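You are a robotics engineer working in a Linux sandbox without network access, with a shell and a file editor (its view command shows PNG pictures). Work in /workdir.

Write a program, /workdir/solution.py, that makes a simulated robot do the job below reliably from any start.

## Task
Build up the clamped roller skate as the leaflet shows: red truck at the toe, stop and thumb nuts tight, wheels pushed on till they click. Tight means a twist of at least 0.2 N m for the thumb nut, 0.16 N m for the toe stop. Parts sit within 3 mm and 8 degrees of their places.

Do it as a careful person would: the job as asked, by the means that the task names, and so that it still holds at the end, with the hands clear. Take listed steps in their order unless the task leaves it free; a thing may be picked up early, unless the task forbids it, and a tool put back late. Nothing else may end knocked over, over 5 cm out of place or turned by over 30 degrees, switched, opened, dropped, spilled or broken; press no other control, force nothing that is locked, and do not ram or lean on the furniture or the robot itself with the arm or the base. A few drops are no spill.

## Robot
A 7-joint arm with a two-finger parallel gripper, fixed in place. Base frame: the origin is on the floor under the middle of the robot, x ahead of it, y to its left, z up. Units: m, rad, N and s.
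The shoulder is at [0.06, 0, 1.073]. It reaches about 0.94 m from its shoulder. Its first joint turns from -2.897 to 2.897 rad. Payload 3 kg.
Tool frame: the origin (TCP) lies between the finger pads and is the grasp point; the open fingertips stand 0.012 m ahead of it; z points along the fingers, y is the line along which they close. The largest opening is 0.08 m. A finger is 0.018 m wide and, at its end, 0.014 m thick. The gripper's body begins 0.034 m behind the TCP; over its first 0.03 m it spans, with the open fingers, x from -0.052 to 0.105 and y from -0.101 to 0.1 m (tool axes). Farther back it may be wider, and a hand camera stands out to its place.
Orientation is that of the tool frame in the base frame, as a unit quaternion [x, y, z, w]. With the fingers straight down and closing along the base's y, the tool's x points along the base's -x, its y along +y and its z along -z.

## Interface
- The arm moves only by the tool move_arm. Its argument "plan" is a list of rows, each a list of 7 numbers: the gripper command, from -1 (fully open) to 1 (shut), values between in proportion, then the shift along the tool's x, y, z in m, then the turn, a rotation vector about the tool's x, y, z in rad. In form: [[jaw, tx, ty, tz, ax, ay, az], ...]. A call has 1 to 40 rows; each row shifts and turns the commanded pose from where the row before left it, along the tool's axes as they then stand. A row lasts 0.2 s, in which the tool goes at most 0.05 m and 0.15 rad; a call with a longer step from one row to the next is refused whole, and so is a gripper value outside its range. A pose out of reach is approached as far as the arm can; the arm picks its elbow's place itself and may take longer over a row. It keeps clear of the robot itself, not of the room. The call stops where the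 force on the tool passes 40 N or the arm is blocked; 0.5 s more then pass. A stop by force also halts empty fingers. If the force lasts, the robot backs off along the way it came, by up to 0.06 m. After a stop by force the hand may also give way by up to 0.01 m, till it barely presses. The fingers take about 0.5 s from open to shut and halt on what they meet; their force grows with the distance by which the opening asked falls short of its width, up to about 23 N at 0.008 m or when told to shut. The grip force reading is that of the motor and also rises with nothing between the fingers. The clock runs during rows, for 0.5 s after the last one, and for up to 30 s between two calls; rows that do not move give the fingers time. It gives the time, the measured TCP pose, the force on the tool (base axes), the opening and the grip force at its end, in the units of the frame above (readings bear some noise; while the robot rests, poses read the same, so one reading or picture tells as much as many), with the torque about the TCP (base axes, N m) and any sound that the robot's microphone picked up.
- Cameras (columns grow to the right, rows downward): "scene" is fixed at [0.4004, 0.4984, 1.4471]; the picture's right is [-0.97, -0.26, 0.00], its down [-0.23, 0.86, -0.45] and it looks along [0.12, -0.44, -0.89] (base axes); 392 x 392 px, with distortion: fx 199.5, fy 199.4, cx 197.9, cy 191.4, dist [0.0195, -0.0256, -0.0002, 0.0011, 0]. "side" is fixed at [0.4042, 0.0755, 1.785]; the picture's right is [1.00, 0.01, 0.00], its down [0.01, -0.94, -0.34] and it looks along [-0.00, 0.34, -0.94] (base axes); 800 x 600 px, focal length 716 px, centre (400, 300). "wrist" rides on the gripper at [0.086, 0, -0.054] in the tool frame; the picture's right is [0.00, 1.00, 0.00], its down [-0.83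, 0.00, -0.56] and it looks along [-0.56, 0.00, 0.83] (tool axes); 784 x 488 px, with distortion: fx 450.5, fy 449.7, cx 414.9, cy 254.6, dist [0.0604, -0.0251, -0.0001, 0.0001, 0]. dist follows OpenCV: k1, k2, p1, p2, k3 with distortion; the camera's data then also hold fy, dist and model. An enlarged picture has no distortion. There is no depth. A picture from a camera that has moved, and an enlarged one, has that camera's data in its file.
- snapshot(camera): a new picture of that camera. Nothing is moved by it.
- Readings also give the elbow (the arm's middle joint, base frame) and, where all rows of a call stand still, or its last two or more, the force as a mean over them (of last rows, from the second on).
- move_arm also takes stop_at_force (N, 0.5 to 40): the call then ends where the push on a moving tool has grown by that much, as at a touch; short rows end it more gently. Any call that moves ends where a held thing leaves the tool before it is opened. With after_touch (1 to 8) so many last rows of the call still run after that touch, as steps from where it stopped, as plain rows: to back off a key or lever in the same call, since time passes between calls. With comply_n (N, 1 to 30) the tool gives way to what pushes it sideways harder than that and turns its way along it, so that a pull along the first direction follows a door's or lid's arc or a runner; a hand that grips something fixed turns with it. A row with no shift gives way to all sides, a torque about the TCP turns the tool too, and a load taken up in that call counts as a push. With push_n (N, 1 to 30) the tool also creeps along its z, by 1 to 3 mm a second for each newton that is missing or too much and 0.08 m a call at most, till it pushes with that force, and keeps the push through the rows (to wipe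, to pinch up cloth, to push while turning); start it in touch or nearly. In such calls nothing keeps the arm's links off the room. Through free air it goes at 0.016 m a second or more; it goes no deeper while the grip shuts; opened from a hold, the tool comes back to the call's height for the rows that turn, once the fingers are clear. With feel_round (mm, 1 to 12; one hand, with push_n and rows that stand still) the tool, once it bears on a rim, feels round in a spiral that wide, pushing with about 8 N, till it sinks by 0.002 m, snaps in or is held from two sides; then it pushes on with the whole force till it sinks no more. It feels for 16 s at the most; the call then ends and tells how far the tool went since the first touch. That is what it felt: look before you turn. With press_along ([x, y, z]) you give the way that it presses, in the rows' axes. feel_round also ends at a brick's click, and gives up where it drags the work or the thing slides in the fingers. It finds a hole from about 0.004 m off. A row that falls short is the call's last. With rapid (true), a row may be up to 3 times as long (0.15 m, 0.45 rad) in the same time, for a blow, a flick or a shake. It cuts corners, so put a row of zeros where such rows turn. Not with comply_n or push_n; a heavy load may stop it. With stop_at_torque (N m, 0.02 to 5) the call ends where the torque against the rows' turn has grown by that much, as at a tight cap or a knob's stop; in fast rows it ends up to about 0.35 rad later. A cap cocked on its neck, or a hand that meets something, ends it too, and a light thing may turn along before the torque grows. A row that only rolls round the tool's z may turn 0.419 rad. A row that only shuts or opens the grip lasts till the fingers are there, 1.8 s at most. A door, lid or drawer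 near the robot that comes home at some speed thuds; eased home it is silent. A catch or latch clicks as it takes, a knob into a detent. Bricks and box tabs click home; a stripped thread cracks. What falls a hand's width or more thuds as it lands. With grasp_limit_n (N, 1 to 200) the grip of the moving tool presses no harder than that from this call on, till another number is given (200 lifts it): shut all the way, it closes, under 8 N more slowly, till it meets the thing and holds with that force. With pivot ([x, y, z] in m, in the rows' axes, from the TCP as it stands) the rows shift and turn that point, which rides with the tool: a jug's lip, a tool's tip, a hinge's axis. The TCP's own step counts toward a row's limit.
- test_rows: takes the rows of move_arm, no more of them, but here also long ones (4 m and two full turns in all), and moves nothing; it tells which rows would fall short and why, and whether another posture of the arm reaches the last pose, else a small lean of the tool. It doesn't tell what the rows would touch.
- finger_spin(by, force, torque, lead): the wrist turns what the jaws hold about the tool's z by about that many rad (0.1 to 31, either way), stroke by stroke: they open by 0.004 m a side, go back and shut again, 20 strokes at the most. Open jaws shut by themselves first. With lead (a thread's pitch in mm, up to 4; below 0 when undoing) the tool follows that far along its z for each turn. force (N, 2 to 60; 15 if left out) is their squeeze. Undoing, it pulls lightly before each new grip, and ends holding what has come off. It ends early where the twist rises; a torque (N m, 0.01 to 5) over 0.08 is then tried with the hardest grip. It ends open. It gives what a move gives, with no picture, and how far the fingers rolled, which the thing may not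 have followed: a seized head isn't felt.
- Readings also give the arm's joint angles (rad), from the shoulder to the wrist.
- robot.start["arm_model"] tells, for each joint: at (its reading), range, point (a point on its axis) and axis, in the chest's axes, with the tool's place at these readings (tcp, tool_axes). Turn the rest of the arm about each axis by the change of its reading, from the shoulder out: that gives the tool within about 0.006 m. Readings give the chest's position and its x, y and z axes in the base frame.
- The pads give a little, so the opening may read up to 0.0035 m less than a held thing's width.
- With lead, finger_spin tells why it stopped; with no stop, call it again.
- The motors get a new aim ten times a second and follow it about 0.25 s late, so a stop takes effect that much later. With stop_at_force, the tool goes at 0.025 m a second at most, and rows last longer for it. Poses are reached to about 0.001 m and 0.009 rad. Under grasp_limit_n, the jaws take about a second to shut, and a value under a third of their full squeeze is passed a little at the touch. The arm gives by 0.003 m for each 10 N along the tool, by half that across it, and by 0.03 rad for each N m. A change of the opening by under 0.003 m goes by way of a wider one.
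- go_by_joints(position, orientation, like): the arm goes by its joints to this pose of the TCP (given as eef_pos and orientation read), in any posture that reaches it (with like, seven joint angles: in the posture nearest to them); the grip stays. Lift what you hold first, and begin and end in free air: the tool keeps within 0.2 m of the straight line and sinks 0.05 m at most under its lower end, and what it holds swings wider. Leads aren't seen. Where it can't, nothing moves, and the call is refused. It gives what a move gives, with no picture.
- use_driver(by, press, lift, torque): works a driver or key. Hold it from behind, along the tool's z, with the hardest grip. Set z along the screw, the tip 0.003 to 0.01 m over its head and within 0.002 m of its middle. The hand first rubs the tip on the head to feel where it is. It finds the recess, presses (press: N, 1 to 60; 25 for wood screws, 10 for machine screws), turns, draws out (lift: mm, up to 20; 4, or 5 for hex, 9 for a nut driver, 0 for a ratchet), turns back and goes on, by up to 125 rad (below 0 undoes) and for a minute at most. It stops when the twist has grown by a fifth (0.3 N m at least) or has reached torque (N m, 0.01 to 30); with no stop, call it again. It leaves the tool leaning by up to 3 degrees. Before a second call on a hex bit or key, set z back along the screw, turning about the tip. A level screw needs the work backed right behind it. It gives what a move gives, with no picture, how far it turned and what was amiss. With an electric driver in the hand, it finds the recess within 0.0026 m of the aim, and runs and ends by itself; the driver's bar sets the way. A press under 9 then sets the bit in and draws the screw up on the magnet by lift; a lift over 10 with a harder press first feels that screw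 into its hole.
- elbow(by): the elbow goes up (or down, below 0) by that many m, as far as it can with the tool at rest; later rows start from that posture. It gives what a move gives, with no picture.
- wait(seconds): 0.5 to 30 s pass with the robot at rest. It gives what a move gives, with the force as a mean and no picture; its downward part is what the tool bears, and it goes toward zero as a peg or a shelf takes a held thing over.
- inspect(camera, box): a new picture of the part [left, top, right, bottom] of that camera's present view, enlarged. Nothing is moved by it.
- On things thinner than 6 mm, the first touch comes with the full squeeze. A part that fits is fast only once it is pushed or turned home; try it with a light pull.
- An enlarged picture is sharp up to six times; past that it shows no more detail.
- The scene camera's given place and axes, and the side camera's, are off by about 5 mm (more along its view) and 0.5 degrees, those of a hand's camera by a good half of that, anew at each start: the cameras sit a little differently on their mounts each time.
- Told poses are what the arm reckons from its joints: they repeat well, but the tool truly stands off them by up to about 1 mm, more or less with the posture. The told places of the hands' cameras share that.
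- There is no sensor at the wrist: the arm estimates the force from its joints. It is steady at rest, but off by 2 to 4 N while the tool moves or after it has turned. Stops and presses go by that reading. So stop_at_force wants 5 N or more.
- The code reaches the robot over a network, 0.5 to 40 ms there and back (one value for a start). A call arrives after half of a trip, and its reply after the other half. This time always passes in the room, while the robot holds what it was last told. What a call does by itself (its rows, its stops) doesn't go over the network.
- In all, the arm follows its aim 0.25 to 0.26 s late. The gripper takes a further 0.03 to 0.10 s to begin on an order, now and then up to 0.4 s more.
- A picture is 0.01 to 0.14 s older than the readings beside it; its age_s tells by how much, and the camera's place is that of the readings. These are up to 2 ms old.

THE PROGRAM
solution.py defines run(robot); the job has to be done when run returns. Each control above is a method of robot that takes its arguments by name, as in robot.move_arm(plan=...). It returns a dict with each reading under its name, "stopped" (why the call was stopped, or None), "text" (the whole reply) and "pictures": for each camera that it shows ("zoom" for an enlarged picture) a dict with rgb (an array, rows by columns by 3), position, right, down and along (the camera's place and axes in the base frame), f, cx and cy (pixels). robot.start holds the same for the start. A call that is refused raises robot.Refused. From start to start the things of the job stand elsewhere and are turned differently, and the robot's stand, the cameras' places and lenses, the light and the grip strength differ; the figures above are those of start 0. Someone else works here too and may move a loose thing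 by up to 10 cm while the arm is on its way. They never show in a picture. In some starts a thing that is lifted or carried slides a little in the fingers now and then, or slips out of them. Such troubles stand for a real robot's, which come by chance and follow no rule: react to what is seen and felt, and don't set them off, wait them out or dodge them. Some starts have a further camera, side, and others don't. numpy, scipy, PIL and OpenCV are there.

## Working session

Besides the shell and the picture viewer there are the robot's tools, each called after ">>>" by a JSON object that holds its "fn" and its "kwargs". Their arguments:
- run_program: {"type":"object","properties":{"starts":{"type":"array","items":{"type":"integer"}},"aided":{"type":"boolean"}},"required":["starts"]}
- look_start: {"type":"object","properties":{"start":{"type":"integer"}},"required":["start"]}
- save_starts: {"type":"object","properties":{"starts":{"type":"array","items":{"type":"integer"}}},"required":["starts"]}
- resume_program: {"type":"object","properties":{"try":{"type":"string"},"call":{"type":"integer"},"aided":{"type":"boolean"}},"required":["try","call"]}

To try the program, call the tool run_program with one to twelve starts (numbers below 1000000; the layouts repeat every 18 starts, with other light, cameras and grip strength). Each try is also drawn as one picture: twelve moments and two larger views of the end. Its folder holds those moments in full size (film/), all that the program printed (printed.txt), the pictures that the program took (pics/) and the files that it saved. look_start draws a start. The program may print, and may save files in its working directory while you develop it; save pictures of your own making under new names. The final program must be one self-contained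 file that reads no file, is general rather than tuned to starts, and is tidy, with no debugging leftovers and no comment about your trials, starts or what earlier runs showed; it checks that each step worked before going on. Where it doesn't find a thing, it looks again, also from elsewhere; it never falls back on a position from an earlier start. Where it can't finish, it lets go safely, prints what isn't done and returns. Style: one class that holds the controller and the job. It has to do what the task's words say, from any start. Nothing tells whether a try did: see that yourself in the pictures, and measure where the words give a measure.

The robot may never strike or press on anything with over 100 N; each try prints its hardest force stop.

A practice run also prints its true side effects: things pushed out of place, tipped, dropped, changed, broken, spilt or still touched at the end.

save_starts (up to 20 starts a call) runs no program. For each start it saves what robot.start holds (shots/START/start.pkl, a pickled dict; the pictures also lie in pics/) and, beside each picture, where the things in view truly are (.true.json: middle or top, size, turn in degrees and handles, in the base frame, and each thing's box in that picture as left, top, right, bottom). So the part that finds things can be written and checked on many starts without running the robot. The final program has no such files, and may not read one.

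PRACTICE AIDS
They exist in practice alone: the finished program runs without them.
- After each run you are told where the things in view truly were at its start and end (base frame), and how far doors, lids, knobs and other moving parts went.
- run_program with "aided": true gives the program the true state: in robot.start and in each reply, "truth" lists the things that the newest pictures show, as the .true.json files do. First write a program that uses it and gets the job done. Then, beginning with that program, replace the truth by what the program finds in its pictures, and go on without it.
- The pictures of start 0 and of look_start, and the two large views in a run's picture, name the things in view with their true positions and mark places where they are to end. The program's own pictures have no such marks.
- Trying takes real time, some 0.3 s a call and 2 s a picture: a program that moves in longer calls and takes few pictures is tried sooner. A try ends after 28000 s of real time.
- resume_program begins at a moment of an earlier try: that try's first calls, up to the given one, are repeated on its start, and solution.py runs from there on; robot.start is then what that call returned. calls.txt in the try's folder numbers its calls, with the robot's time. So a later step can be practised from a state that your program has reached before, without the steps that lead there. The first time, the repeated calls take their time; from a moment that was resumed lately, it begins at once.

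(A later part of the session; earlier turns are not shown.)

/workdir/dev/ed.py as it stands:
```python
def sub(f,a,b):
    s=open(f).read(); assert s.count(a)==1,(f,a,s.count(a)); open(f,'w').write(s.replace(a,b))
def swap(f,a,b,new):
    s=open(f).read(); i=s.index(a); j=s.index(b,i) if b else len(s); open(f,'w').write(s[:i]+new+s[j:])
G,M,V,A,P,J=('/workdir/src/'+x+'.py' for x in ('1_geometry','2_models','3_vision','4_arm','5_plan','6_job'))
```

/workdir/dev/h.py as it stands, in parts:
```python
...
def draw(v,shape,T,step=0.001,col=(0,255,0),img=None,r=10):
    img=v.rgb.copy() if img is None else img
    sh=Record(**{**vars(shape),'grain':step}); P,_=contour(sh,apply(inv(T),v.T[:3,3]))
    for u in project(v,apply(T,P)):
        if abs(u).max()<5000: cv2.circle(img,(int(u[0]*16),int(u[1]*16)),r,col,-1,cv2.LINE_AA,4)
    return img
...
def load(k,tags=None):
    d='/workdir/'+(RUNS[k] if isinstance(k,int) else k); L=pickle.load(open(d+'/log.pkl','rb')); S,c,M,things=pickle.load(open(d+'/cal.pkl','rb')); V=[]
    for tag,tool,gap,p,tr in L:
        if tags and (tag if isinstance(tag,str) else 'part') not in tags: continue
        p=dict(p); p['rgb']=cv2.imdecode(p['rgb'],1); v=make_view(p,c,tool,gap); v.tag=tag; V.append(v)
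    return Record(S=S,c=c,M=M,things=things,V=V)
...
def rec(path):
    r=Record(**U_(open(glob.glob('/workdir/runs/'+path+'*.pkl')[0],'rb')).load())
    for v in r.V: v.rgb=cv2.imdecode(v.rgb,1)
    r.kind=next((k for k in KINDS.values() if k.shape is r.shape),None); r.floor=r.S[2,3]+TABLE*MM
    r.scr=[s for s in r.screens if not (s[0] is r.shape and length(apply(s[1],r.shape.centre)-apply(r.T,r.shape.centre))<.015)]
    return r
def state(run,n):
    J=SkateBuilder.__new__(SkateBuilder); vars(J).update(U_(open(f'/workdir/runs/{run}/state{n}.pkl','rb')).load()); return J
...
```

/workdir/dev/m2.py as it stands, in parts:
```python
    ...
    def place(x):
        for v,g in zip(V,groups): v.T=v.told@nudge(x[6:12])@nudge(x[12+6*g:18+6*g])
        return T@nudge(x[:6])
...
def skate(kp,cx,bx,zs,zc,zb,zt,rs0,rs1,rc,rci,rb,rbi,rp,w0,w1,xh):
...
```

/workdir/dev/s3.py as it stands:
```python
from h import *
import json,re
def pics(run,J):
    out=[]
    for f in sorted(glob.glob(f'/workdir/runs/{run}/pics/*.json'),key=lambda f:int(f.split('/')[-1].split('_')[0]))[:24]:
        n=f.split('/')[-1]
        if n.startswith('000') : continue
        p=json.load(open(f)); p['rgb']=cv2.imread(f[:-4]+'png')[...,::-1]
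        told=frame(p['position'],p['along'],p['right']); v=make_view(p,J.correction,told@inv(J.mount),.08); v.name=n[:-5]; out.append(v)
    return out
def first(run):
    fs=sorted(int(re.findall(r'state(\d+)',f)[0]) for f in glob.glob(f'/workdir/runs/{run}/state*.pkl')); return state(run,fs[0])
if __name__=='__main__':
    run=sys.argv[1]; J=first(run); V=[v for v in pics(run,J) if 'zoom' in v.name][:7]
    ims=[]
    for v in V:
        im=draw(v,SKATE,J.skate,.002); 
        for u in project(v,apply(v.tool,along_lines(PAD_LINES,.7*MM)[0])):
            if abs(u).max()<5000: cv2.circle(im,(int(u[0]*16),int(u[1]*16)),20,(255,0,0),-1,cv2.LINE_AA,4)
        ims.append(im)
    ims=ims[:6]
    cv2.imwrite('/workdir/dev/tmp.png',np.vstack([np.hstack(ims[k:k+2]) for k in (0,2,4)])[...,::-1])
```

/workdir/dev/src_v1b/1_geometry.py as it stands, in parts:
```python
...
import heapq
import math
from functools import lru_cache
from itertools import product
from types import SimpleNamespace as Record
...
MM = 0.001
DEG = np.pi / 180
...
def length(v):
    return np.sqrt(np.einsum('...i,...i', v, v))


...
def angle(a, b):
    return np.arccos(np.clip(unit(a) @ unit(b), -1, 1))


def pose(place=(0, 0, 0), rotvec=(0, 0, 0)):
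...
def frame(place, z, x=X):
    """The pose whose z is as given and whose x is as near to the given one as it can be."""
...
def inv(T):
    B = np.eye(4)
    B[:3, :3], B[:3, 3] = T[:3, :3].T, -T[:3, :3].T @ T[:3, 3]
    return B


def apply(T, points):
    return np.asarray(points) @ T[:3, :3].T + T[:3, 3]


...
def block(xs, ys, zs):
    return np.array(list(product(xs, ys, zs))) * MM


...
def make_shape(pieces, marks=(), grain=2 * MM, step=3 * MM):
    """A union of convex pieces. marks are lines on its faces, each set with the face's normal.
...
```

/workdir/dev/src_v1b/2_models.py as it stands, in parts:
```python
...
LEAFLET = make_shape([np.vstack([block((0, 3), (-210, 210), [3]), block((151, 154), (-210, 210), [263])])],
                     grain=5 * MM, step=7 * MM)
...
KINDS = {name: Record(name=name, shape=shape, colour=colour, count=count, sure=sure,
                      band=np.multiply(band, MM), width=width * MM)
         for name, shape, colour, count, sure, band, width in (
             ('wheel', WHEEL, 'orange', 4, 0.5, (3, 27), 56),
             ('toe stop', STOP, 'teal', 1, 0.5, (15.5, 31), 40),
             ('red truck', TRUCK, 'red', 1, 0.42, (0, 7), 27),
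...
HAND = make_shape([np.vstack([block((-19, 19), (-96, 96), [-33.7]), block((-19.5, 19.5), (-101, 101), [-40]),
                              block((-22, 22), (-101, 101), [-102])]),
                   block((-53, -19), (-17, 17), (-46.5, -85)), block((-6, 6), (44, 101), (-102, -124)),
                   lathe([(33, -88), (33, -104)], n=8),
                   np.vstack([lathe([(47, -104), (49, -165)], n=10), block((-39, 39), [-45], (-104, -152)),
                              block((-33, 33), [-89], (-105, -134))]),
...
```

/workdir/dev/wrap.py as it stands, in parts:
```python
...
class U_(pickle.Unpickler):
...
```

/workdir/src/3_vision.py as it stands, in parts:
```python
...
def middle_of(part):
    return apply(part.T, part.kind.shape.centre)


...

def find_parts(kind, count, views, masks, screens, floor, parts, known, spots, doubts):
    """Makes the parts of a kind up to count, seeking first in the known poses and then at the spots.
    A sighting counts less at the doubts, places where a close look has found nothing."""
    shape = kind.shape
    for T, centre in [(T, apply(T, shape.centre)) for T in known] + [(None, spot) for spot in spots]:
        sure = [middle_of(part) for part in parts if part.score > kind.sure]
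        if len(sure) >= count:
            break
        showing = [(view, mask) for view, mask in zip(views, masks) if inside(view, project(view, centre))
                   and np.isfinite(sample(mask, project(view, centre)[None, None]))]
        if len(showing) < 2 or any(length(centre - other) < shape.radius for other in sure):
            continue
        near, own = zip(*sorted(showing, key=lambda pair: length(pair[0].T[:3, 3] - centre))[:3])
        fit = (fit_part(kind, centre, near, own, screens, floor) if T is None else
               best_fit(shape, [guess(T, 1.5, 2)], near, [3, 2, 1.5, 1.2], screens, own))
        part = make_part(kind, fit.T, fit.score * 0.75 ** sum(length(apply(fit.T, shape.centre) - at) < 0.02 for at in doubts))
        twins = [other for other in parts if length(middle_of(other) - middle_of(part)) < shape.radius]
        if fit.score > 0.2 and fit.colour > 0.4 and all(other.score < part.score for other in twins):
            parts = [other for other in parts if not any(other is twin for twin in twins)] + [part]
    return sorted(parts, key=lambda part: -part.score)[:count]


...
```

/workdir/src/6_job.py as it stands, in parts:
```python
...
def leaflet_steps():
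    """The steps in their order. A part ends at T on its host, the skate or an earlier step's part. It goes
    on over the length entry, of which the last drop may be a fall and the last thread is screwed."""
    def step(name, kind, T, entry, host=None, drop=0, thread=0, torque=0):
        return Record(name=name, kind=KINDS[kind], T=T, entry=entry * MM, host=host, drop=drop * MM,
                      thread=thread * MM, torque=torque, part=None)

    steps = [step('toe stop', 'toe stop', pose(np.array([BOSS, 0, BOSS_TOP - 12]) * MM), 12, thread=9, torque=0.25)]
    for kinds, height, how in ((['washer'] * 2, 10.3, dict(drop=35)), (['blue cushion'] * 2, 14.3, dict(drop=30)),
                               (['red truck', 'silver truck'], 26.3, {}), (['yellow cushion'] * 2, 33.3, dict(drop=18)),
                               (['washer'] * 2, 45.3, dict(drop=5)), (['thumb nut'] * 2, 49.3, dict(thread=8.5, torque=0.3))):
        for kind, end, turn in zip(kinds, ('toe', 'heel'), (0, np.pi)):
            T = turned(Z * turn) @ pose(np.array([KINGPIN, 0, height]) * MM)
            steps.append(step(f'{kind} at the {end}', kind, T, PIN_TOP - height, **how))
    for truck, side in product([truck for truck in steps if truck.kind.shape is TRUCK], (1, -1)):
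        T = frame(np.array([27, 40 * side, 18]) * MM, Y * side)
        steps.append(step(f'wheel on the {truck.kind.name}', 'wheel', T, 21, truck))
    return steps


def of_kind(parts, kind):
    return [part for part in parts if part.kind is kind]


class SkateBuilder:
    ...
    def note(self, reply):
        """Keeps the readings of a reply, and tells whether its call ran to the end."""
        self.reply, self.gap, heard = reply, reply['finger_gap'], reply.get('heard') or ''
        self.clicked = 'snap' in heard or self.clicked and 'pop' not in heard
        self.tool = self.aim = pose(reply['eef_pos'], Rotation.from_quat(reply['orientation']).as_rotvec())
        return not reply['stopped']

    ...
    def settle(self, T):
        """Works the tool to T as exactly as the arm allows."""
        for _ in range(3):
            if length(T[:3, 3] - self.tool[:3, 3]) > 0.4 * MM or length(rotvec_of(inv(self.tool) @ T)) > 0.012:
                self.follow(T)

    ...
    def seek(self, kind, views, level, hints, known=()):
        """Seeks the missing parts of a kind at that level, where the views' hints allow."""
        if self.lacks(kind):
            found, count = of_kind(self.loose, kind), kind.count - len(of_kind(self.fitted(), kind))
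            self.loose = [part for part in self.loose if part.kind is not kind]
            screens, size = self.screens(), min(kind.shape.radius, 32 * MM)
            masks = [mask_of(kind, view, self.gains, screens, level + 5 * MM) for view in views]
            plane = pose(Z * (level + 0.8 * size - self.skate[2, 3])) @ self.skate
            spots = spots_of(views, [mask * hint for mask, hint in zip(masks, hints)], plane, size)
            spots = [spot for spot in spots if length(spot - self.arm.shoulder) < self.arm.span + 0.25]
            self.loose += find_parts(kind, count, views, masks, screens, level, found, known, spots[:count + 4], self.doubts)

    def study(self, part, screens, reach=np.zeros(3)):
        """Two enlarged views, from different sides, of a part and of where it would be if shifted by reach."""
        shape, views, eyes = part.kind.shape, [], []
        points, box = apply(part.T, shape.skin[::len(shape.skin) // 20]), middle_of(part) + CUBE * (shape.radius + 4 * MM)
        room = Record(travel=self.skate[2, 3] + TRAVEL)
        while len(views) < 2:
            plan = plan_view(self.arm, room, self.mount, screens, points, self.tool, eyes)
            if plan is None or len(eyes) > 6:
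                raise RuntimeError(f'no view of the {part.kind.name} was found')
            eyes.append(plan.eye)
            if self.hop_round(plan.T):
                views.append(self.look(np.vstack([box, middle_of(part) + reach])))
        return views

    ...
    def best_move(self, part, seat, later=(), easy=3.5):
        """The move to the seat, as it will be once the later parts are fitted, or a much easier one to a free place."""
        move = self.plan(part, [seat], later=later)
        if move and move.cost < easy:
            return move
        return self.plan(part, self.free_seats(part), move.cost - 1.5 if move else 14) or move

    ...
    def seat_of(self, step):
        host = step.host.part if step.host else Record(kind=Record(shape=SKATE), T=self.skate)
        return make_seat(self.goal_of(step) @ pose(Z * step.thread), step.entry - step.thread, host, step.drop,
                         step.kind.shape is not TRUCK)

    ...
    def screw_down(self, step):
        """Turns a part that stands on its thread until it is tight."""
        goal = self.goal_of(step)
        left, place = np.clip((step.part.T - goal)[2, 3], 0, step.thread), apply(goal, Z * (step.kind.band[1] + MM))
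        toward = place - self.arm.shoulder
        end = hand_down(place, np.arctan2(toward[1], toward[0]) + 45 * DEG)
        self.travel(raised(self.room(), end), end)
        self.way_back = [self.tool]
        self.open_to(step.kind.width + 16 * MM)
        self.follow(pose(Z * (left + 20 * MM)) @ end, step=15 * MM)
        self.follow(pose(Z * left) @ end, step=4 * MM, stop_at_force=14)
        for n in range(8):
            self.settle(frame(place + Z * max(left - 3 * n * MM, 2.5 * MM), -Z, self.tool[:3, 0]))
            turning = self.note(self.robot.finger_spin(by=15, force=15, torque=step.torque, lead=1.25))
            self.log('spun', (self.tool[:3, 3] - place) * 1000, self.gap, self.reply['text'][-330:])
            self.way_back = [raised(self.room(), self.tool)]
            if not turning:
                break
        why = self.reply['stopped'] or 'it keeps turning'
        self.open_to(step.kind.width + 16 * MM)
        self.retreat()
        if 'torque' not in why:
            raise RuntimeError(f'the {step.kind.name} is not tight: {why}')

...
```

```bash
cd /workdir; grep -h "finger_spin" runs/*/log.txt | sed 's/^ *#[0-9]* //' | sort | uniq -c; grep -h "not tight" runs/*/printed.txt | sort | uniq -c; grep -A14 "not tight" runs/033_start9013/log.txt | sed 's/^\(  spun [^]]*\]\).*\(fingers rolled.*\)/\1 \2/' | cut -c1-150; grep -B3 "^  short" runs/*/log.txt | grep "pick\|short" | cut -c1-170; python3 -c "
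import cv2,numpy as np,glob
fs=['runs/035_start10810/057_locate.jpg','runs/035_start10810/059_locate.jpg','runs/035_start10806/001_locate.jpg']
ims=[cv2.imread(f) for f in fs]+[np.hstack([cv2.imread('runs/035_start10806/002_pregrasp.jpg'),cv2.imread('runs/035_start10804/036_inhand.jpg')])]
cv2.imwrite('dev/tmp.png',np.vstack(ims))
"
```

```text
      1 finger_spin  {'fingers rolled': 14.137, 'strokes': 6} F=[-1.  -4.1  4.8]
      1 finger_spin  {'fingers rolled': 14.992, 'strokes': 6} F=[ 1.   3.5 -1.9]
      1 finger_spin  {'fingers rolled': 14.992, 'strokes': 6} F=[ 1.2  3.6 -4.7]
      1 finger_spin  {'fingers rolled': 14.992, 'strokes': 6} F=[ 1.9  3.2 -0.7]
      1 finger_spin  {'fingers rolled': 14.992, 'strokes': 6} F=[ 2.   2.  -3.9]
      1 finger_spin  {'fingers rolled': 14.992, 'strokes': 6} F=[ 2.8  0.6 -2.3]
      1 finger_spin  {'fingers rolled': 14.992, 'strokes': 6} F=[ 2.9  5.1 -3.9]
      1 finger_spin  {'fingers rolled': 14.992, 'strokes': 6} F=[ 3.1 -1.   2.2]
      1 finger_spin  {'fingers rolled': 14.992, 'strokes': 6} F=[ 3.3 -0.4  2. ]
      1 finger_spin  {'fingers rolled': 14.992, 'strokes': 6} F=[-0.1 -2.3  2.1]
      1 finger_spin  {'fingers rolled': 14.992, 'strokes': 6} F=[-0.3  2.6  2. ]
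      1 finger_spin  {'fingers rolled': 14.992, 'strokes': 6} F=[-0.3 -3.1  3.4]
      1 finger_spin  {'fingers rolled': 14.992, 'strokes': 6} F=[-0.5 -2.1 -0.1]
      1 finger_spin  {'fingers rolled': 14.992, 'strokes': 6} F=[-1.1 -1.1 -0.9]
      1 finger_spin  {'fingers rolled': 14.992, 'strokes': 6} F=[-1.1 -2.4  4. ]
      1 finger_spin  {'fingers rolled': 14.992, 'strokes': 6} F=[-1.3 -2.3  4.2]
      1 finger_spin  {'fingers rolled': 14.992, 'strokes': 6} F=[-1.3 -3.   2.9]
      1 finger_spin  {'fingers rolled': 14.992, 'strokes': 6} F=[-1.6 -3.5  4.6]
      1 finger_spin  {'fingers rolled': 14.992, 'strokes': 6} F=[-1.7 -1.4  2.6]
      1 finger_spin  {'fingers rolled': 14.992, 'strokes': 6} F=[-1.7 -6.2 -1.1]
      1 finger_spin  {'fingers rolled': 14.992, 'strokes': 6} F=[-4.2  0.   5.6]
      1 finger_spin  {'fingers rolled': 14.992, 'strokes': 6} F=[1.8 0.9 0.5]
      1 finger_spin  {'fingers rolled': 14.992, 'strokes': 6} F=[2.7 0.6 1.9]
      1 finger_spin  {'fingers rolled': 14.992, 'strokes': 6} F=[4.  1.3 2.3]
      1 finger_spin  {'fingers rolled': 14.992, 'strokes': 6} F=[4.1 3.1 0.4]
      2 finger_spin it turns too hard, or the strokes slip, at about 0 
      1 finger_spin stopped=the jaws are shut, and hold nothing sound=None F=[ 0.   0.3 -0.6]
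      1 finger_spin stopped=the jaws are shut, and hold nothing sound=None F=[ 0.  -0.7 -1.4]
      1 finger_spin stopped=the jaws are shut, and hold nothing sound=None F=[ 0.  -2.6 -0.5]
      1 finger_spin stopped=the jaws are shut, and hold nothing sound=None F=[ 0.1 -1.3  0.2]
      1 finger_spin stopped=the jaws are shut, and hold nothing sound=None F=[ 0.2  0.1 -0.1]
      1 finger_spin stopped=the jaws are shut, and hold nothing sound=None F=[-0.4  1.4  0.2]
      1 finger_spin stopped=the jaws are shut, and hold nothing sound=None F=[-0.4  1.5  0.2]
      1 finger_spin stopped=the jaws are shut, and hold nothing sound=None F=[-0.4 -0.7 -0.2]
      1 finger_spin stopped=the jaws are shut, and hold nothing sound=None F=[-0.5  1.4 -0.1]
      1 finger_spin stopped=the jaws are shut, and hold nothing sound=None F=[-0.6 -1.1 -0.3]
      1 finger_spin stopped=the jaws are shut, and hold nothing sound=None F=[-0.7  1.6 -0.7]
      1 finger_spin stopped=the jaws are shut, and hold nothing sound=None F=[-1.   1.5  0.2]
      1 finger_spin stopped=the jaws are shut, and hold nothing sound=None F=[-1.   1.8  0.4]
      1 finger_spin stopped=the jaws are shut, and hold nothing sound=None F=[-2.4  0.7  1.3]
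      1 finger_spin stopped=the jaws are shut, and hold nothing sound=None F=[0.  2.2 0.5]
      1 finger_spin stopped=the twist at the wrist rose to the torque asked for sound=None F=[ 0.2  2.7 -2.9]
      1 finger_spin stopped=the twist at the wrist rose to the torque asked for sound=None F=[ 2.5 -4.6  3.3]
      1 finger_spin stopped=the twist at the wrist rose to the torque asked for sound=None F=[2.3 1.2 1.6]
    165 finger_spin the twist at the wrist rose to the torque asked fo 
      1 finger_spin the twist at the wrist rose to the torque asked for {'fingers rolled': 10.018, 'strokes': 6} F=[ 0.5  0.8 -1.5]
      1 finger_spin the twist at the wrist rose to the torque asked for {'fingers rolled': 10.018, 'strokes': 6} F=[ 1.1 -0.3 -1.5]
      1 finger_spin the twist at the wrist rose to the torque asked for {'fingers rolled': 10.018, 'strokes': 6} F=[-0.7  1.5 -2.1]
      1 finger_spin the twist at the wrist rose to the torque asked for {'fingers rolled': 10.018, 'strokes': 6} F=[0.1 0.1 1.5]
      1 finger_spin the twist at the wrist rose to the torque asked for {'fingers rolled': 10.105, 'strokes': 6} F=[ 0.8  0.  -0.9]
      1 finger_spin the twist at the wrist rose to the torque asked for {'fingers rolled': 10.21, 'strokes': 6} F=[ 1.1 -2.7 -0.2]
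      1 finger_spin the twist at the wrist rose to the torque asked for {'fingers rolled': 3.159, 'strokes': 3} F=[ 0.5  5.  -2.8]
      1 finger_spin the twist at the wrist rose to the torque asked for {'fingers rolled': 3.962, 'strokes': 4} F=[-1.3 -1.9  1.4]
      1 finger_spin the twist at the wrist rose to the torque asked for {'fingers rolled': 7.679, 'strokes': 5} F=[-0.9 -0.4  0.3]
      1 finger_spin the twist at the wrist rose to the torque asked for {'fingers rolled': 8.517, 'strokes': 5} F=[-0.9 -3.8  4.2]
      1 finger_spin the twist at the wrist rose to the torque asked for {'fingers rolled': 9.512, 'strokes': 5} F=[ 1.6  1.8 -4.2]
      1 finger_spin the twist at the wrist rose to the torque asked for {'fingers rolled': 9.634, 'strokes': 5} F=[1.5 0.7 1.1]
      1 finger_spin the twist at the wrist rose to the torque asked for {'fingers rolled': 9.669, 'strokes': 6} F=[ 0.1 -1.   0.2]
      1 finger_spin the twist at the wrist rose to the torque asked for {'fingers rolled': 9.687, 'strokes': 6} F=[-0.9  0.5 -0.2]
      2 thumb nut at the heel: the thumb nut is not tight: it keeps turning
      1 thumb nut at the heel: the thumb nut is not tight: it turns too hard, or the strokes slip, at about 0.28 N m
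      1 thumb nut at the toe: the thumb nut is not tight: it turns too hard, or the strokes slip, at about 0.28 N m
!! #961 the thumb nut is not tight: it turns too hard, or the strokes slip, at
== 12 thumb nut at the heel call 961 t=2192 cpu=278
  108 check NUT s0.49 c0.96 d[ 0.5 -0.   0.3] r[-0.4 -0.8 -0.3]
  survey 4+13 in 15 calls; low: 
    #988 finger_spin the twist at the wrist rose to the torque asked fo 
  spun [0.1 0.9 2.4] fingers rolled: 6.318 | strokes: 5 | stopped: the twist at the wrist rose to the torque asked for
  109 check NUT s0.52 c0.95 d[-0.1  0.2  0.2] r[ 0.2  0.2 -0.3]
== 13 wheel on the red truck call 994 t=2284 cpu=282
  110 locate WHEEL s0.77 c0.83 d[-0.7  1.3  0.2] r0
  pick wheel at [-85. 139. -94.] t90 c0.4 lean 1/1 [196, -90, 0, 0, 8, 0]
  111 pregrasp WHEEL s0.84 c0.00 d[0.2 0.6 0.4] r[0. 0. 0.]
  gap 54.4 of 56.0
    #1013 move_arm  thud
  DROP high wheel from [10, 105, 174]
!! #1013 test drop
runs/019_start3600/log.txt-  pick silver truck at [ 106.  110. -113.] t30 c1.3 lean 15/18 [-90, -7, 5, -27, -17, 7, 0]
runs/019_start3600/log.txt:  short 15.3
runs/023_start5408/log.txt-  pick silver truck at [ 138.  159. -109.] t21 c1.1 lean 12/9 [90, 0, 5, 18, 9, 7, 0]
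runs/023_start5408/log.txt:  short 12.5
runs/025_start5416/log.txt-  pick red truck at [ -46.  189. -109.] t32 park c5.4 lean 51/37 [-90, -25, 5, -34, -22, 5, 0]
runs/025_start5416/log.txt:  short 23.0
runs/025_start5416/log.txt-  pick yellow cushion at [ 158.   70. -127.] t0 c5.4 lean 21/22 [74, -22, 10, 0, 2, 0]
runs/025_start5416/log.txt:  short 4.9
runs/031_start9000/log.txt-  pick thumb nut at [ -92.  341. -123.] t0 park90 across c4.1 lean 50/39 [292, -51, 6, -6, 7, 0]
runs/031_start9000/log.txt:  short 17.8
runs/032_start9001/log.txt-  pick thumb nut at [  52.  352. -122.] t2 c0.3 lean 0/2 [83, 2, 2, 0, 5, 0]
runs/032_start9001/log.txt:  short 9.8
runs/032_start9002/log.txt-  pick thumb nut at [ -38. -316. -117.] t90 c2.9 lean 31/60 [280, -60, 3, -2, 7, 0]
runs/032_start9002/log.txt:  short 9.4
runs/032_start9006/log.txt-  pick toe stop at [  82. -328. -110.] t96 c2.9 lean 33/63 [221, -63, 0, 0, 7, 0]
runs/032_start9006/log.txt:  short 8.1
runs/035_start10806/log.txt-  pick toe stop at [  81. -328. -110.] t96 c2.9 lean 32/64 [215, -64, 0, 0, 8, 0]
runs/035_start10806/log.txt:  short 10.1
```

View /workdir/dev/tmp.png

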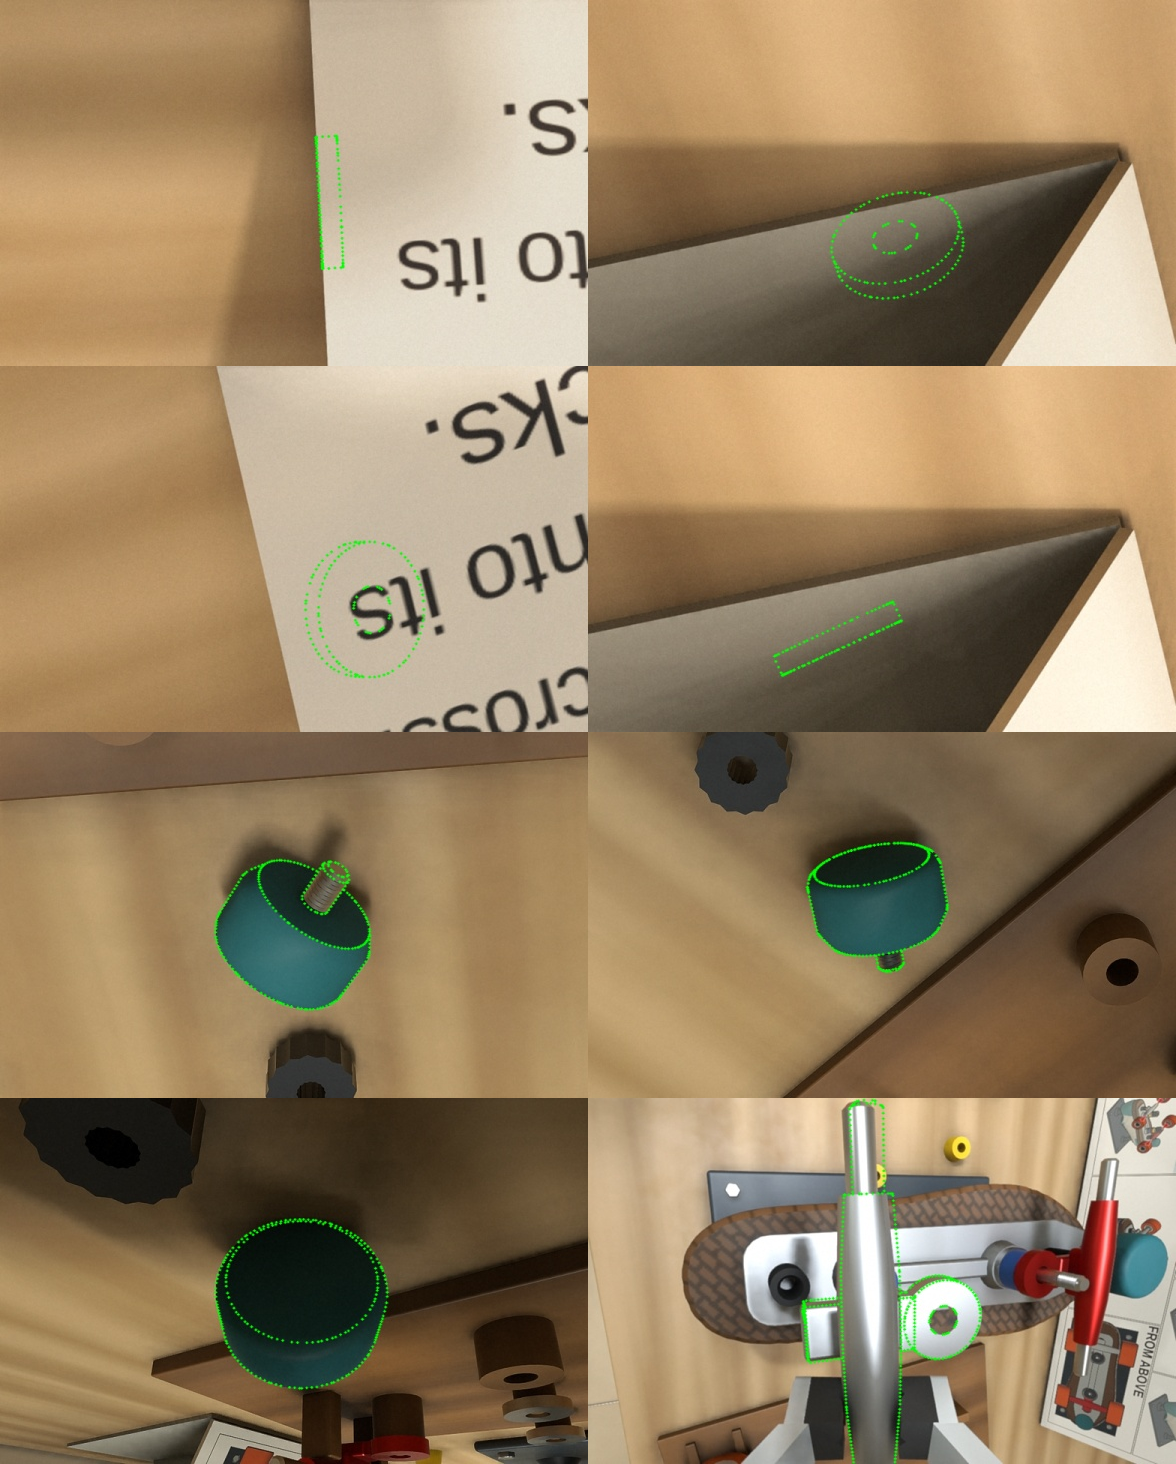

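```bash
cd /workdir; cat > dev/s11.py <<'E'
from s3 import *
J=first('035_start10806'); V=U_(open('/workdir/runs/035_start10806/first.pkl','rb')).load()
W=make_shape([np.vstack([LEAFLET.corners, block([154], (-210, 210), [0])])],grain=5*MM,step=7*MM)
print(len(W.skin),len(LEAFLET.skin))
stop=of_kind(J.loose,KINDS['toe stop'])[0]; m=J.best_move(stop,J.seat_of(J.steps[0])); print(m.values,m.gaps*1000)
ims=[]
for v in (V[1],V[3]):
    im=draw(v,W,J.tall[2][1],.003,r=14); im=draw(v,HAND,pose(Z*.01)@m.T,.003,(255,0,0),im,14); ims.append(im)
r=rec('035_start10810/057'); L=[T for s,T in r.screens if s is LEAFLET][0]; print(apply(inv(L),r.T[:3,3])*1000)
J=first('035_start10810'); V=U_(open('/workdir/runs/035_start10810/first.pkl','rb')).load()
for v in (V[3],V[5]): ims.append(draw(v,W,J.tall[2][1],.003,r=14))
cv2.imwrite('/workdir/dev/tmp.png',np.vstack([np.hstack(ims[:2]),np.hstack(ims[2:])])[...,::-1])
E
python3 dev/s11.py
```

```text
7399 4331
[325.219  49.312   0.155  -0.056   7.385  -0.06 ] [10.    10.    10.    10.    10.    10.    10.    10.    10.     8.442 10.     3.862 10.   ]
[ -8.522 536.074  12.922]
```

View /workdir/dev/tmp.png

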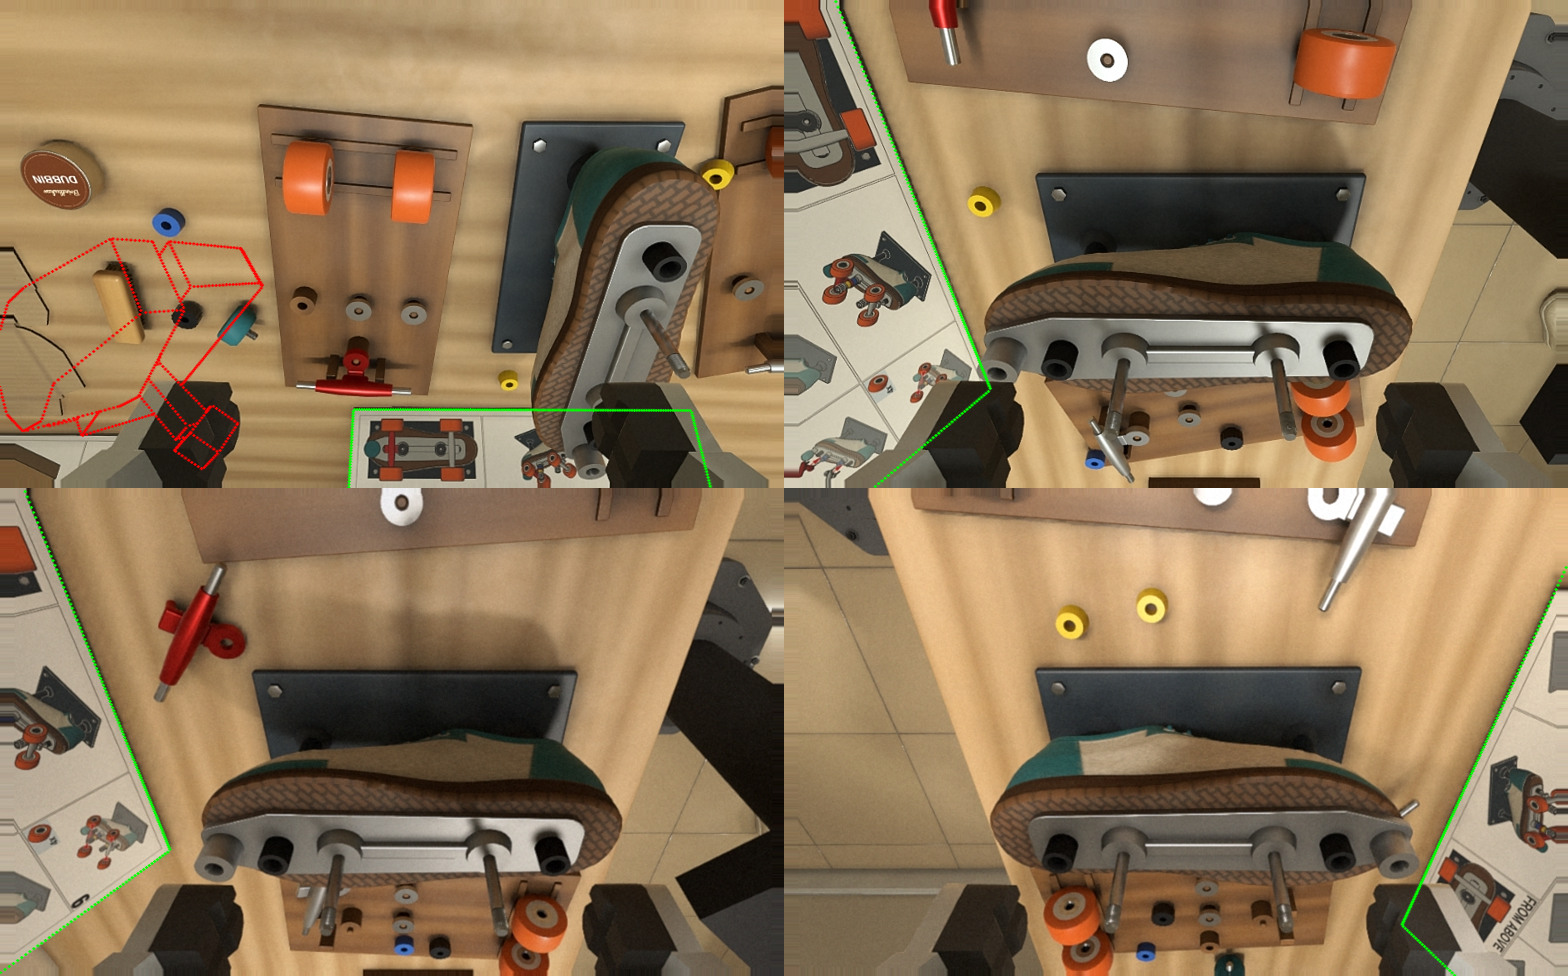

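```bash
cd /workdir; ls runs/035_start10810/state*; grep -n "survey\|== 1 \|== 10" runs/035_start10810/log.txt; cat > dev/s12.py <<'E'
from s3 import *
for n in (112,435,439,462):
    try: J=state('035_start10810',n)
    except Exception as e: print(n,e); continue
    print(n,[((apply(inv(J.skate),middle_of(p))*1000).round().tolist(),round(angle(p.T[:3,2],Z)/DEG),round(p.score,2)) for p in of_kind(J.loose,KINDS['washer'])],[(apply(inv(J.skate),d)*1000).round().tolist() for d in J.doubts])
# all sightings far out or washers on edge, over all runs
for d in sorted(glob.glob('/workdir/runs/03*')+glob.glob('/workdir/runs/02[3-9]*')):
    seen=set()
    for f in glob.glob(d+'/state*.pkl'):
        try: J=state(d.split('/')[-1],int(re.findall(r'state(\d+)',f)[0]))
        except Exception: continue
        for p in J.loose:
            m=(apply(inv(J.skate),middle_of(p))*1000).round(-1); t=round(angle(p.T[:3,2],Z)/DEG,-1)
            if abs(m[1])>385 or m[0]>215 or m[0]<-200 or p.kind.name=='washer' and 25<t<155: seen.add((p.kind.name,tuple(m.astype(int).tolist()),t,round(float(p.score),2)))
    if seen: print(d.split('/')[-1],sorted(seen))
E
python3 dev/s12.py
```

```text
runs/035_start10810/state115.pkl
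runs/035_start10810/state165.pkl
runs/035_start10810/state197.pkl
runs/035_start10810/state232.pkl
runs/035_start10810/state267.pkl
runs/035_start10810/state29.pkl
runs/035_start10810/state301.pkl
runs/035_start10810/state334.pkl
runs/035_start10810/state367.pkl
runs/035_start10810/state400.pkl
runs/035_start10810/state435.pkl
runs/035_start10810/state439.pkl
runs/035_start10810/state462.pkl
runs/035_start10810/state514.pkl
runs/035_start10810/state559.pkl
runs/035_start10810/state618.pkl
runs/035_start10810/state660.pkl
runs/035_start10810/state696.pkl
runs/035_start10810/state732.pkl
runs/035_start10810/state769.pkl
runs/035_start10810/state97.pkl
1:  survey 17+0 in 15 calls; low: 
20:== 1 washer at the toe call 97 t=292 cpu=46
28:== 1 washer at the toe call 115 t=322 cpu=48
30:  survey 16+1 in 15 calls; low: 
129:== 10 washer at the heel call 435 t=879 cpu=94
132:== 10 washer at the heel call 439 t=887 cpu=95
134:  survey 7+10 in 15 calls; low: 
137:== 10 washer at the heel call 462 t=926 cpu=101
139:  survey 7+10 in 15 calls; low: 
166:  survey 5+12 in 15 calls; low: 
112 [Errno 2] No such file or directory: '/workdir/runs/035_start10810/state112.pkl'
435 [([258.0, 462.0, -124.0], 38, np.float64(0.79))] []
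439 [([258.0, 462.0, -124.0], 38, np.float64(0.79))] [[258.0, 462.0, -124.0]]
462 [([257.0, 463.0, -124.0], 39, np.float64(0.6))] [[258.0, 462.0, -124.0], [257.0, 463.0, -124.0]]
023_start5406 [('thumb nut', (70, -390, -120), np.float64(0.0), 0.63)]
023_start5409 [('silver truck', (30, 540, -100), np.float64(40.0), 0.47), ('silver truck', (260, -480, -100), np.float64(40.0), 0.44)]
024_start5415 [('silver truck', (50, 520, -90), np.float64(30.0), 0.41)]
025_start5416 [('silver truck', (270, -520, -120), np.float64(40.0), 0.44), ('silver truck', (270, -520, -120), np.float64(40.0), 0.45), ('silver truck', (270, -520, -120), np.float64(40.0), 0.47), ('silver truck', (280, -530, -120), np.float64(30.0), 0.46), ('silver truck', (280, -530, -120), np.float64(40.0), 0.43), ('silver truck', (280, -530, -120), np.float64(40.0), 0.44), ('silver truck', (280, -530, -120), np.float64(40.0), 0.48), ('silver truck', (280, -520, -120), np.float64(30.0), 0.47), ('silver truck', (280, -520, -120), np.float64(40.0), 0.46), ('yellow cushion', (-160, 390, -120), np.float64(0.0), 0.68), ('yellow cushion', (-160, 390, -120), np.float64(0.0), 0.72), ('yellow cushion', (-160, 390, -120), np.float64(0.0), 0.73), ('yellow cushion', (-160, 390, -120), np.float64(0.0), 0.75), ('yellow cushion', (-160, 390, -120), np.float64(0.0), 0.76), ('yellow cushion', (-160, 390, -120), np.float64(0.0), 0.78), ('yellow cushion', (-160, 390, -120), np.float64(0.0), 0.8)]
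025_start7216 [('washer', (260, 470, -130), np.float64(40.0), 0.61), ('yellow cushion', (-160, 390, -120), np.float64(0.0), 0.75)]
027_start7216 [('yellow cushion', (-160, 390, -120), np.float64(0.0), 0.75)]
028_start9016 [('yellow cushion', (-160, 390, -120), np.float64(0.0), 0.82)]
032_start9006 [('thumb nut', (70, -390, -120), np.float64(0.0), 0.62)]
033_start10800 [('washer', (40, -220, -120), np.float64(50.0), 0.53), ('wheel', (-80, -440, -100), np.float64(40.0), 0.23)]
033_start10802 [('wheel', (-90, -450, -100), np.float64(130.0), 0.07), ('wheel', (-90, -450, -100), np.float64(140.0), 0.05), ('wheel', (-90, -450, -100), np.float64(140.0), 0.08), ('wheel', (-90, -450, -100), np.float64(140.0), 0.1), ('wheel', (-90, -450, -100), np.float64(140.0), 0.15), ('wheel', (-90, -450, -100), np.float64(140.0), 0.17), ('wheel', (-90, -450, -100), np.float64(140.0), 0.29)]
033_start9013 [('wheel', (-90, -440, -100), np.float64(140.0), 0.13), ('wheel', (-90, -440, -100), np.float64(140.0), 0.16), ('wheel', (-90, -440, -100), np.float64(140.0), 0.23), ('wheel', (-90, -440, -100), np.float64(140.0), 0.29)]
033_start9014 [('washer', (260, 450, -120), np.float64(140.0), 0.59), ('washer', (260, 450, -120), np.float64(140.0), 0.69), ('washer', (260, 450, -110), np.float64(140.0), 0.58), ('washer', (260, 450, -110), np.float64(140.0), 0.64), ('washer', (260, 450, -110), np.float64(140.0), 0.67)]
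035_start10806 [('thumb nut', (70, -390, -120), np.float64(0.0), 0.65), ('thumb nut', (70, -390, -120), np.float64(0.0), 0.67), ('thumb nut', (70, -390, -120), np.float64(0.0), 0.69)]
035_start10810 [('washer', (260, 460, -120), np.float64(40.0), 0.6), ('washer', (260, 460, -120), np.float64(40.0), 0.79)]
```

```bash
cd /workdir; grep -l "keeps turning" runs/*/printed.txt; f=$(dirname $(grep -l "keeps turning" runs/*/printed.txt | head -1)); grep -B14 -A4 "keeps turning" $f/log.txt | sed 's/^\(  spun [^]]*\] [0-9.]*\).*\(fingers rolled.*\)/\1 \2/' | cut -c1-140 | head -50; sed -n 555,561p runs/035_start10810/calls.txt
cat > solution.py <<'E'
import numpy as np
def run(robot):
    print(robot.start['eef_pos'], robot.start['finger_gap'])
    def spin(**a):
        r=robot.finger_spin(**a); print(a, r['eef_pos'], r['finger_gap'], r['text'][r['text'].find('fingers rolled'):])
    spin(by=4,force=60,torque=0.27,lead=1.25)
    spin(by=-1.5,force=60,lead=-1.25)
    spin(by=15,force=15,torque=0.27,lead=1.25)
    spin(by=-1.5,force=60,lead=-1.25)
    spin(by=15,force=15,torque=0.3,lead=1.25)
    spin(by=-1.5,force=60,lead=-1.25)
    spin(by=15,force=25,torque=0.3,lead=1.25)
E
```

```text
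runs/019_start3601/printed.txt
runs/028_start7202/printed.txt
  gap 26.4 of 26.4
  060 inhand NUT s0.51 c0.00 d[-0.3 -0.4 -0.7] r[-0.2 -0.4  0. ]
  061 host SKATE s0.59 c0.00 d[-0.2 -0.2 -0.2] r[ 0.   0.1 -0. ]
  entered 0.7 0.0
    #471 finger_spin the twist at the wrist rose to the torque asked fo 
  062 check NUT s0.56 c0.90 d[ 0.2 -0.1  0.9] r[ 0.6 -0.3  0.1]
== 12 thumb nut at the heel call 477 t=1032 cpu=62
  063 locate NUT s0.54 c0.89 d[-0.2  0.1  1. ] r3
  pick thumb nut at [ -21.  328. -122.] t0 c0.3 lean 1/1 [3, -1, 3, 0, 5, 0]
  064 pregrasp NUT s0.48 c0.00 d[ 1.5  0.5 -0.1] r[0. 0. 0.]
  gap 25.5 of 26.4
  065 inhand NUT s0.51 c0.00 d[ 1.1  0.1 -1. ] r[0.1 0.9 0.1]
  066 host SKATE s0.50 c0.00 d[ 0.7 -0.3 -0.2] r[-0.  -0.1 -0. ]
  entered -1.1 0.0
!! #526 the thumb nut is not tight: it keeps turning
== 12 thumb nut at the heel call 526 t=1396 cpu=64
  067 check NUT s0.47 c0.95 d[-0.3  0.2  0.8] r[-0.6 -0.3 -0.6]
  survey 4+13 in 15 calls; low: 
    #553 finger_spin the twist at the wrist rose to the torque asked fo 
555 1179.4 s move_arm
556 1180.2 s move_arm
557 1226.5 s finger_spin
558 1227.7 s move_arm
559 1231.7 s move_arm
560 1232.5 s go_by_joints
561 1232.6 s inspect
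```

>>> {"fn": "resume_program", "kwargs": {"try": "035_start10810", "call": 557}}

```text
start 10810: the program ran to its end; ended at 1443 s after 7 calls; force stops 0; side effects: none; picture: runs/036_start10810/film.png
truly, at the start (base frame, m): cushion washer middle [0.463, 0.416, 0.76], turned -49.0 degrees; blue barrel cushion middle [0.391, 0.494, 0.754], turned -73.0 degrees; silver skate truck middle [0.535, 0.469, 0.762], turned -64.0 degrees; yellow cone cushion middle [0.49, 0.329, 0.746], turned 178.0 degrees; cushion washer middle [0.427, 0.458, 0.76], turned -49.0 degrees; cushion washer middle [0.732, 0.147, 0.76], turned -41.0 degrees; blue barrel cushion middle [0.773, -0.001, 0.754], turned 151.0 degrees; red skate truck middle [0.774, 0.312, 0.754], turned -81.0 degrees; yellow cone cushion middle [0.456, 0.278, 0.746], turned -128.0 degrees; cushion washer middle [0.773, 0.111, 0.76], turned -41.0 degrees; thumb nut middle [0.359, 0.463, 0.756], turned 141.0 degrees; skate wheel middle [0.291, 0.392, 0.776], turned 41.0 degrees; skate wheel middle [0.343, 0.332, 0.776], turned 41.0 degrees; thumb nut middle [0.734, 0.075, 0.756], turned -126.0 degrees; skate wheel middle [0.647, 0.027, 0.776], turned 49.0 degrees; skate wheel middle [0.707, -0.026, 0.776], turned 49.0 degrees
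truly, at the end (base frame, m): cushion washer middle [0.628, 0.305, 0.882], turned -22.0 degrees; blue barrel cushion middle [0.628, 0.306, 0.89], turned -76.0 degrees; silver skate truck middle [0.55, 0.227, 0.899], turned 135.0 degrees; yellow cone cushion middle [0.627, 0.305, 0.909], turned 117.0 degrees; cushion washer middle [0.627, 0.305, 0.918], turned -129.0 degrees; cushion washer middle [0.561, 0.239, 0.918], turned -52.0 degrees; blue barrel cushion middle [0.562, 0.239, 0.89], turned 154.0 degrees; red skate truck middle [0.64, 0.317, 0.9], turned -46.0 degrees; yellow cone cushion middle [0.561, 0.239, 0.91], turned 160.0 degrees; cushion washer middle [0.561, 0.239, 0.882], turned -75.0 degrees; thumb nut middle [0.359, 0.463, 0.756], turned 141.0 degrees; skate wheel middle [0.291, 0.392, 0.776], turned 41.0 degrees; skate wheel middle [0.343, 0.332, 0.776], turned 41.0 degrees; thumb nut middle [0.628, 0.305, 0.928], turned -147.0 degrees; skate wheel middle [0.647, 0.027, 0.776], turned 49.0 degrees; skate wheel middle [0.707, -0.026, 0.776], turned 49.0 degrees
[0.6276, 0.306, 0.9369] 0.0412
{'by': 4, 'force': 60, 'torque': 0.27, 'lead': 1.25} [0.6276, 0.3063, 0.9368] 0.0414 fingers rolled: 0.297
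strokes: 2
stopped: the twist at the wrist rose to the torque asked for
{'by': -1.5, 'force': 60, 'lead': -1.25} [0.628, 0.3058, 0.937] 0.0393 fingers rolled: -1.501
strokes: 3
{'by': 15, 'force': 15, 'torque': 0.27, 'lead': 1.25} [0.6257, 0.3041, 0.9363] 0.0395 fingers rolled: 14.992
strokes: 6
{'by': -1.5, 'force': 60, 'lead': -1.25} [0.6299, 0.3037, 0.9369] 0.0414 fingers rolled: -1.501
strokes: 3
{'by': 15, 'force': 15, 'torque': 0.3, 'lead': 1.25} [0.6276, 0.3061, 0.9367] 0.0403 fingers rolled: 14.155
strokes: 10
stopped: the twist at the wrist rose to the torque asked for
{'by': -1.5, 'force': 60, 'lead': -1.25} [0.6271, 0.3056, 0.9368] 0.0393 fingers rolled: -1.501
strokes: 3
{'by': 15, 'force': 25, 'torque': 0.3, 'lead': 1.25} [0.6277, 0.3054, 0.9363] 0.0393 fingers rolled: 1.117
strokes: 3
stopped: the twist at the wrist rose to the torque asked for
```

```bash
cd /workdir; head -30 src/1_geometry.py; cd dev; cat > e72.py <<'E'
from ed import *
sub(G,"import math\n","import math\nimport re\n")
sub(J,'''            self.settle(frame(place + Z * max(left - 3 * n * MM, 2.5 * MM), -Z, self.tool[:3, 0]))
            turning = self.note(self.robot.finger_spin(by=15, force=15, torque=step.torque, lead=1.25))
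''','''            way = left - 3 * n * MM
            self.settle(frame(place + Z * max(way, 2.5 * MM), -Z, self.tool[:3, 0]))
            turning = self.note(self.robot.finger_spin(by=15, force=25 if way > 0 else 60, torque=1.5 * step.tight, lead=1.25))
''')
sub(J,'''        if 'torque' not in why:
''','''        slipped_at = re.search(r'([\\d.]+) N m', why)
        if 'torque' not in why and not (slipped_at and float(slipped_at[1]) > 1.15 * step.tight):
''')
sub(J,"host=None, drop=0, thread=0, torque=0):","host=None, drop=0, thread=0, tight=0):")
sub(J,"thread=thread * MM, torque=torque,","thread=thread * MM, tight=tight,")
sub(J,"thread=9, torque=0.25)","thread=9, tight=0.16)")
sub(J,"thread=8.5, torque=0.3)","thread=8.5, tight=0.2)")
sub(J,'''    on over the length entry, of which the last drop may be a fall and the last thread is screwed."""''','''    on over the length entry, of which the last drop may be a fall and the last thread is screwed,
    up to the twist tight."""''')
sub(J,'''"""Turns a part that stands on its thread until it is tight."""''','''"""Turns a part that stands on its thread until it is tight, with a margin."""''')
sub(J,"spots[:count + 4], self.doubts)","spots[:count + 4], self.trust)")
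sub(J,'''    def study(self''','''    def trust(self, place):
        """How much a sighting counts: less far from the skate, and where a close look has found nothing."""
        far = length(place - self.skate[:3, 3]) > 0.49
        return 0.67 ** (far + sum(length(place - at) < 0.02 for at in self.doubts))

    def study(self''')
sub(V,'''parts, known, spots, doubts):
    """Makes the parts of a kind up to count, seeking first in the known poses and then at the spots.
    A sighting counts less at the doubts, places where a close look has found nothing."""''','''parts, known, spots, trust):
    """Makes the parts of a kind up to count, seeking first in the known poses and then at the spots.
    trust tells how much a sighting counts at a place."""''')
sub(V,"fit.score * 0.75 ** sum(length(apply(fit.T, shape.centre) - at) < 0.02 for at in doubts))","fit.score * trust(apply(fit.T, shape.centre)))")
E
python3 e72.py; cd ..; cat final.sh; ./final.sh; grep -n "torque" solution.py; wc solution.py
```

```text
"""Builds up the clamped roller skate in the leaflet's order.

Things are found by fitting edge models of them to pictures of the wrist camera, which is first
calibrated on the skate and the fingers. Grips and paths are chosen with a clearance model of the
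hand. Each part is measured again in the fingers before it is set down, and looked at afterwards.
"""
import heapq
import math
from functools import lru_cache
from itertools import product
from types import SimpleNamespace as Record

import cv2
import numpy as np
from scipy import fft
from scipy.spatial import ConvexHull
from scipy.spatial.transform import Rotation

MM = 0.001
DEG = np.pi / 180
X, Y, Z = np.eye(3)


# ------------------------------------------------------------------------------------------ poses

def unit(v):
    v = np.asarray(v, float)
    return v / (length(v)[..., None] + 1e-12)


#!/bin/bash
cd /workdir; cat src/[1-6]*.py | grep -v "self\.log(" | python3 -c "
import sys,re
s=sys.stdin.read(); s=re.sub(r'\n{4,}','\n\n\n',s); open('solution.py','w').write(s)"; python3 -m py_compile solution.py; wc -l solution.py
python3 - <<'P'
import ast,re
s=open('/workdir/solution.py').read(); t=ast.parse(s)
names=set()
for n in t.body:
    if isinstance(n,(ast.FunctionDef,ast.ClassDef)): names.add(n.name)
    if isinstance(n,ast.ClassDef): names|={m.name for m in n.body if isinstance(m,ast.FunctionDef)}
    if isinstance(n,ast.Assign): names|={x.id for k in n.targets for x in ast.walk(k) if isinstance(x,ast.Name)}
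    if isinstance(n,(ast.Import,ast.ImportFrom)): names|={(a.asname or a.name) for a in n.names}
print('unused:',[n for n in names if len(re.findall(r'\b'+n+r'\b',s))<2 and n not in('run','__init__')])
print('longest line',max(map(len,s.split('\n'))))
P
1842 solution.py
unused: []
longest line 137
1810:            turning = self.note(self.robot.finger_spin(by=15, force=25 if way > 0 else 60, torque=1.5 * step.tight, lead=1.25))
1818:        if 'torque' not in why and not (slipped_at and float(slipped_at[1]) > 1.15 * step.tight):
 1842 13216 98595 solution.py
```

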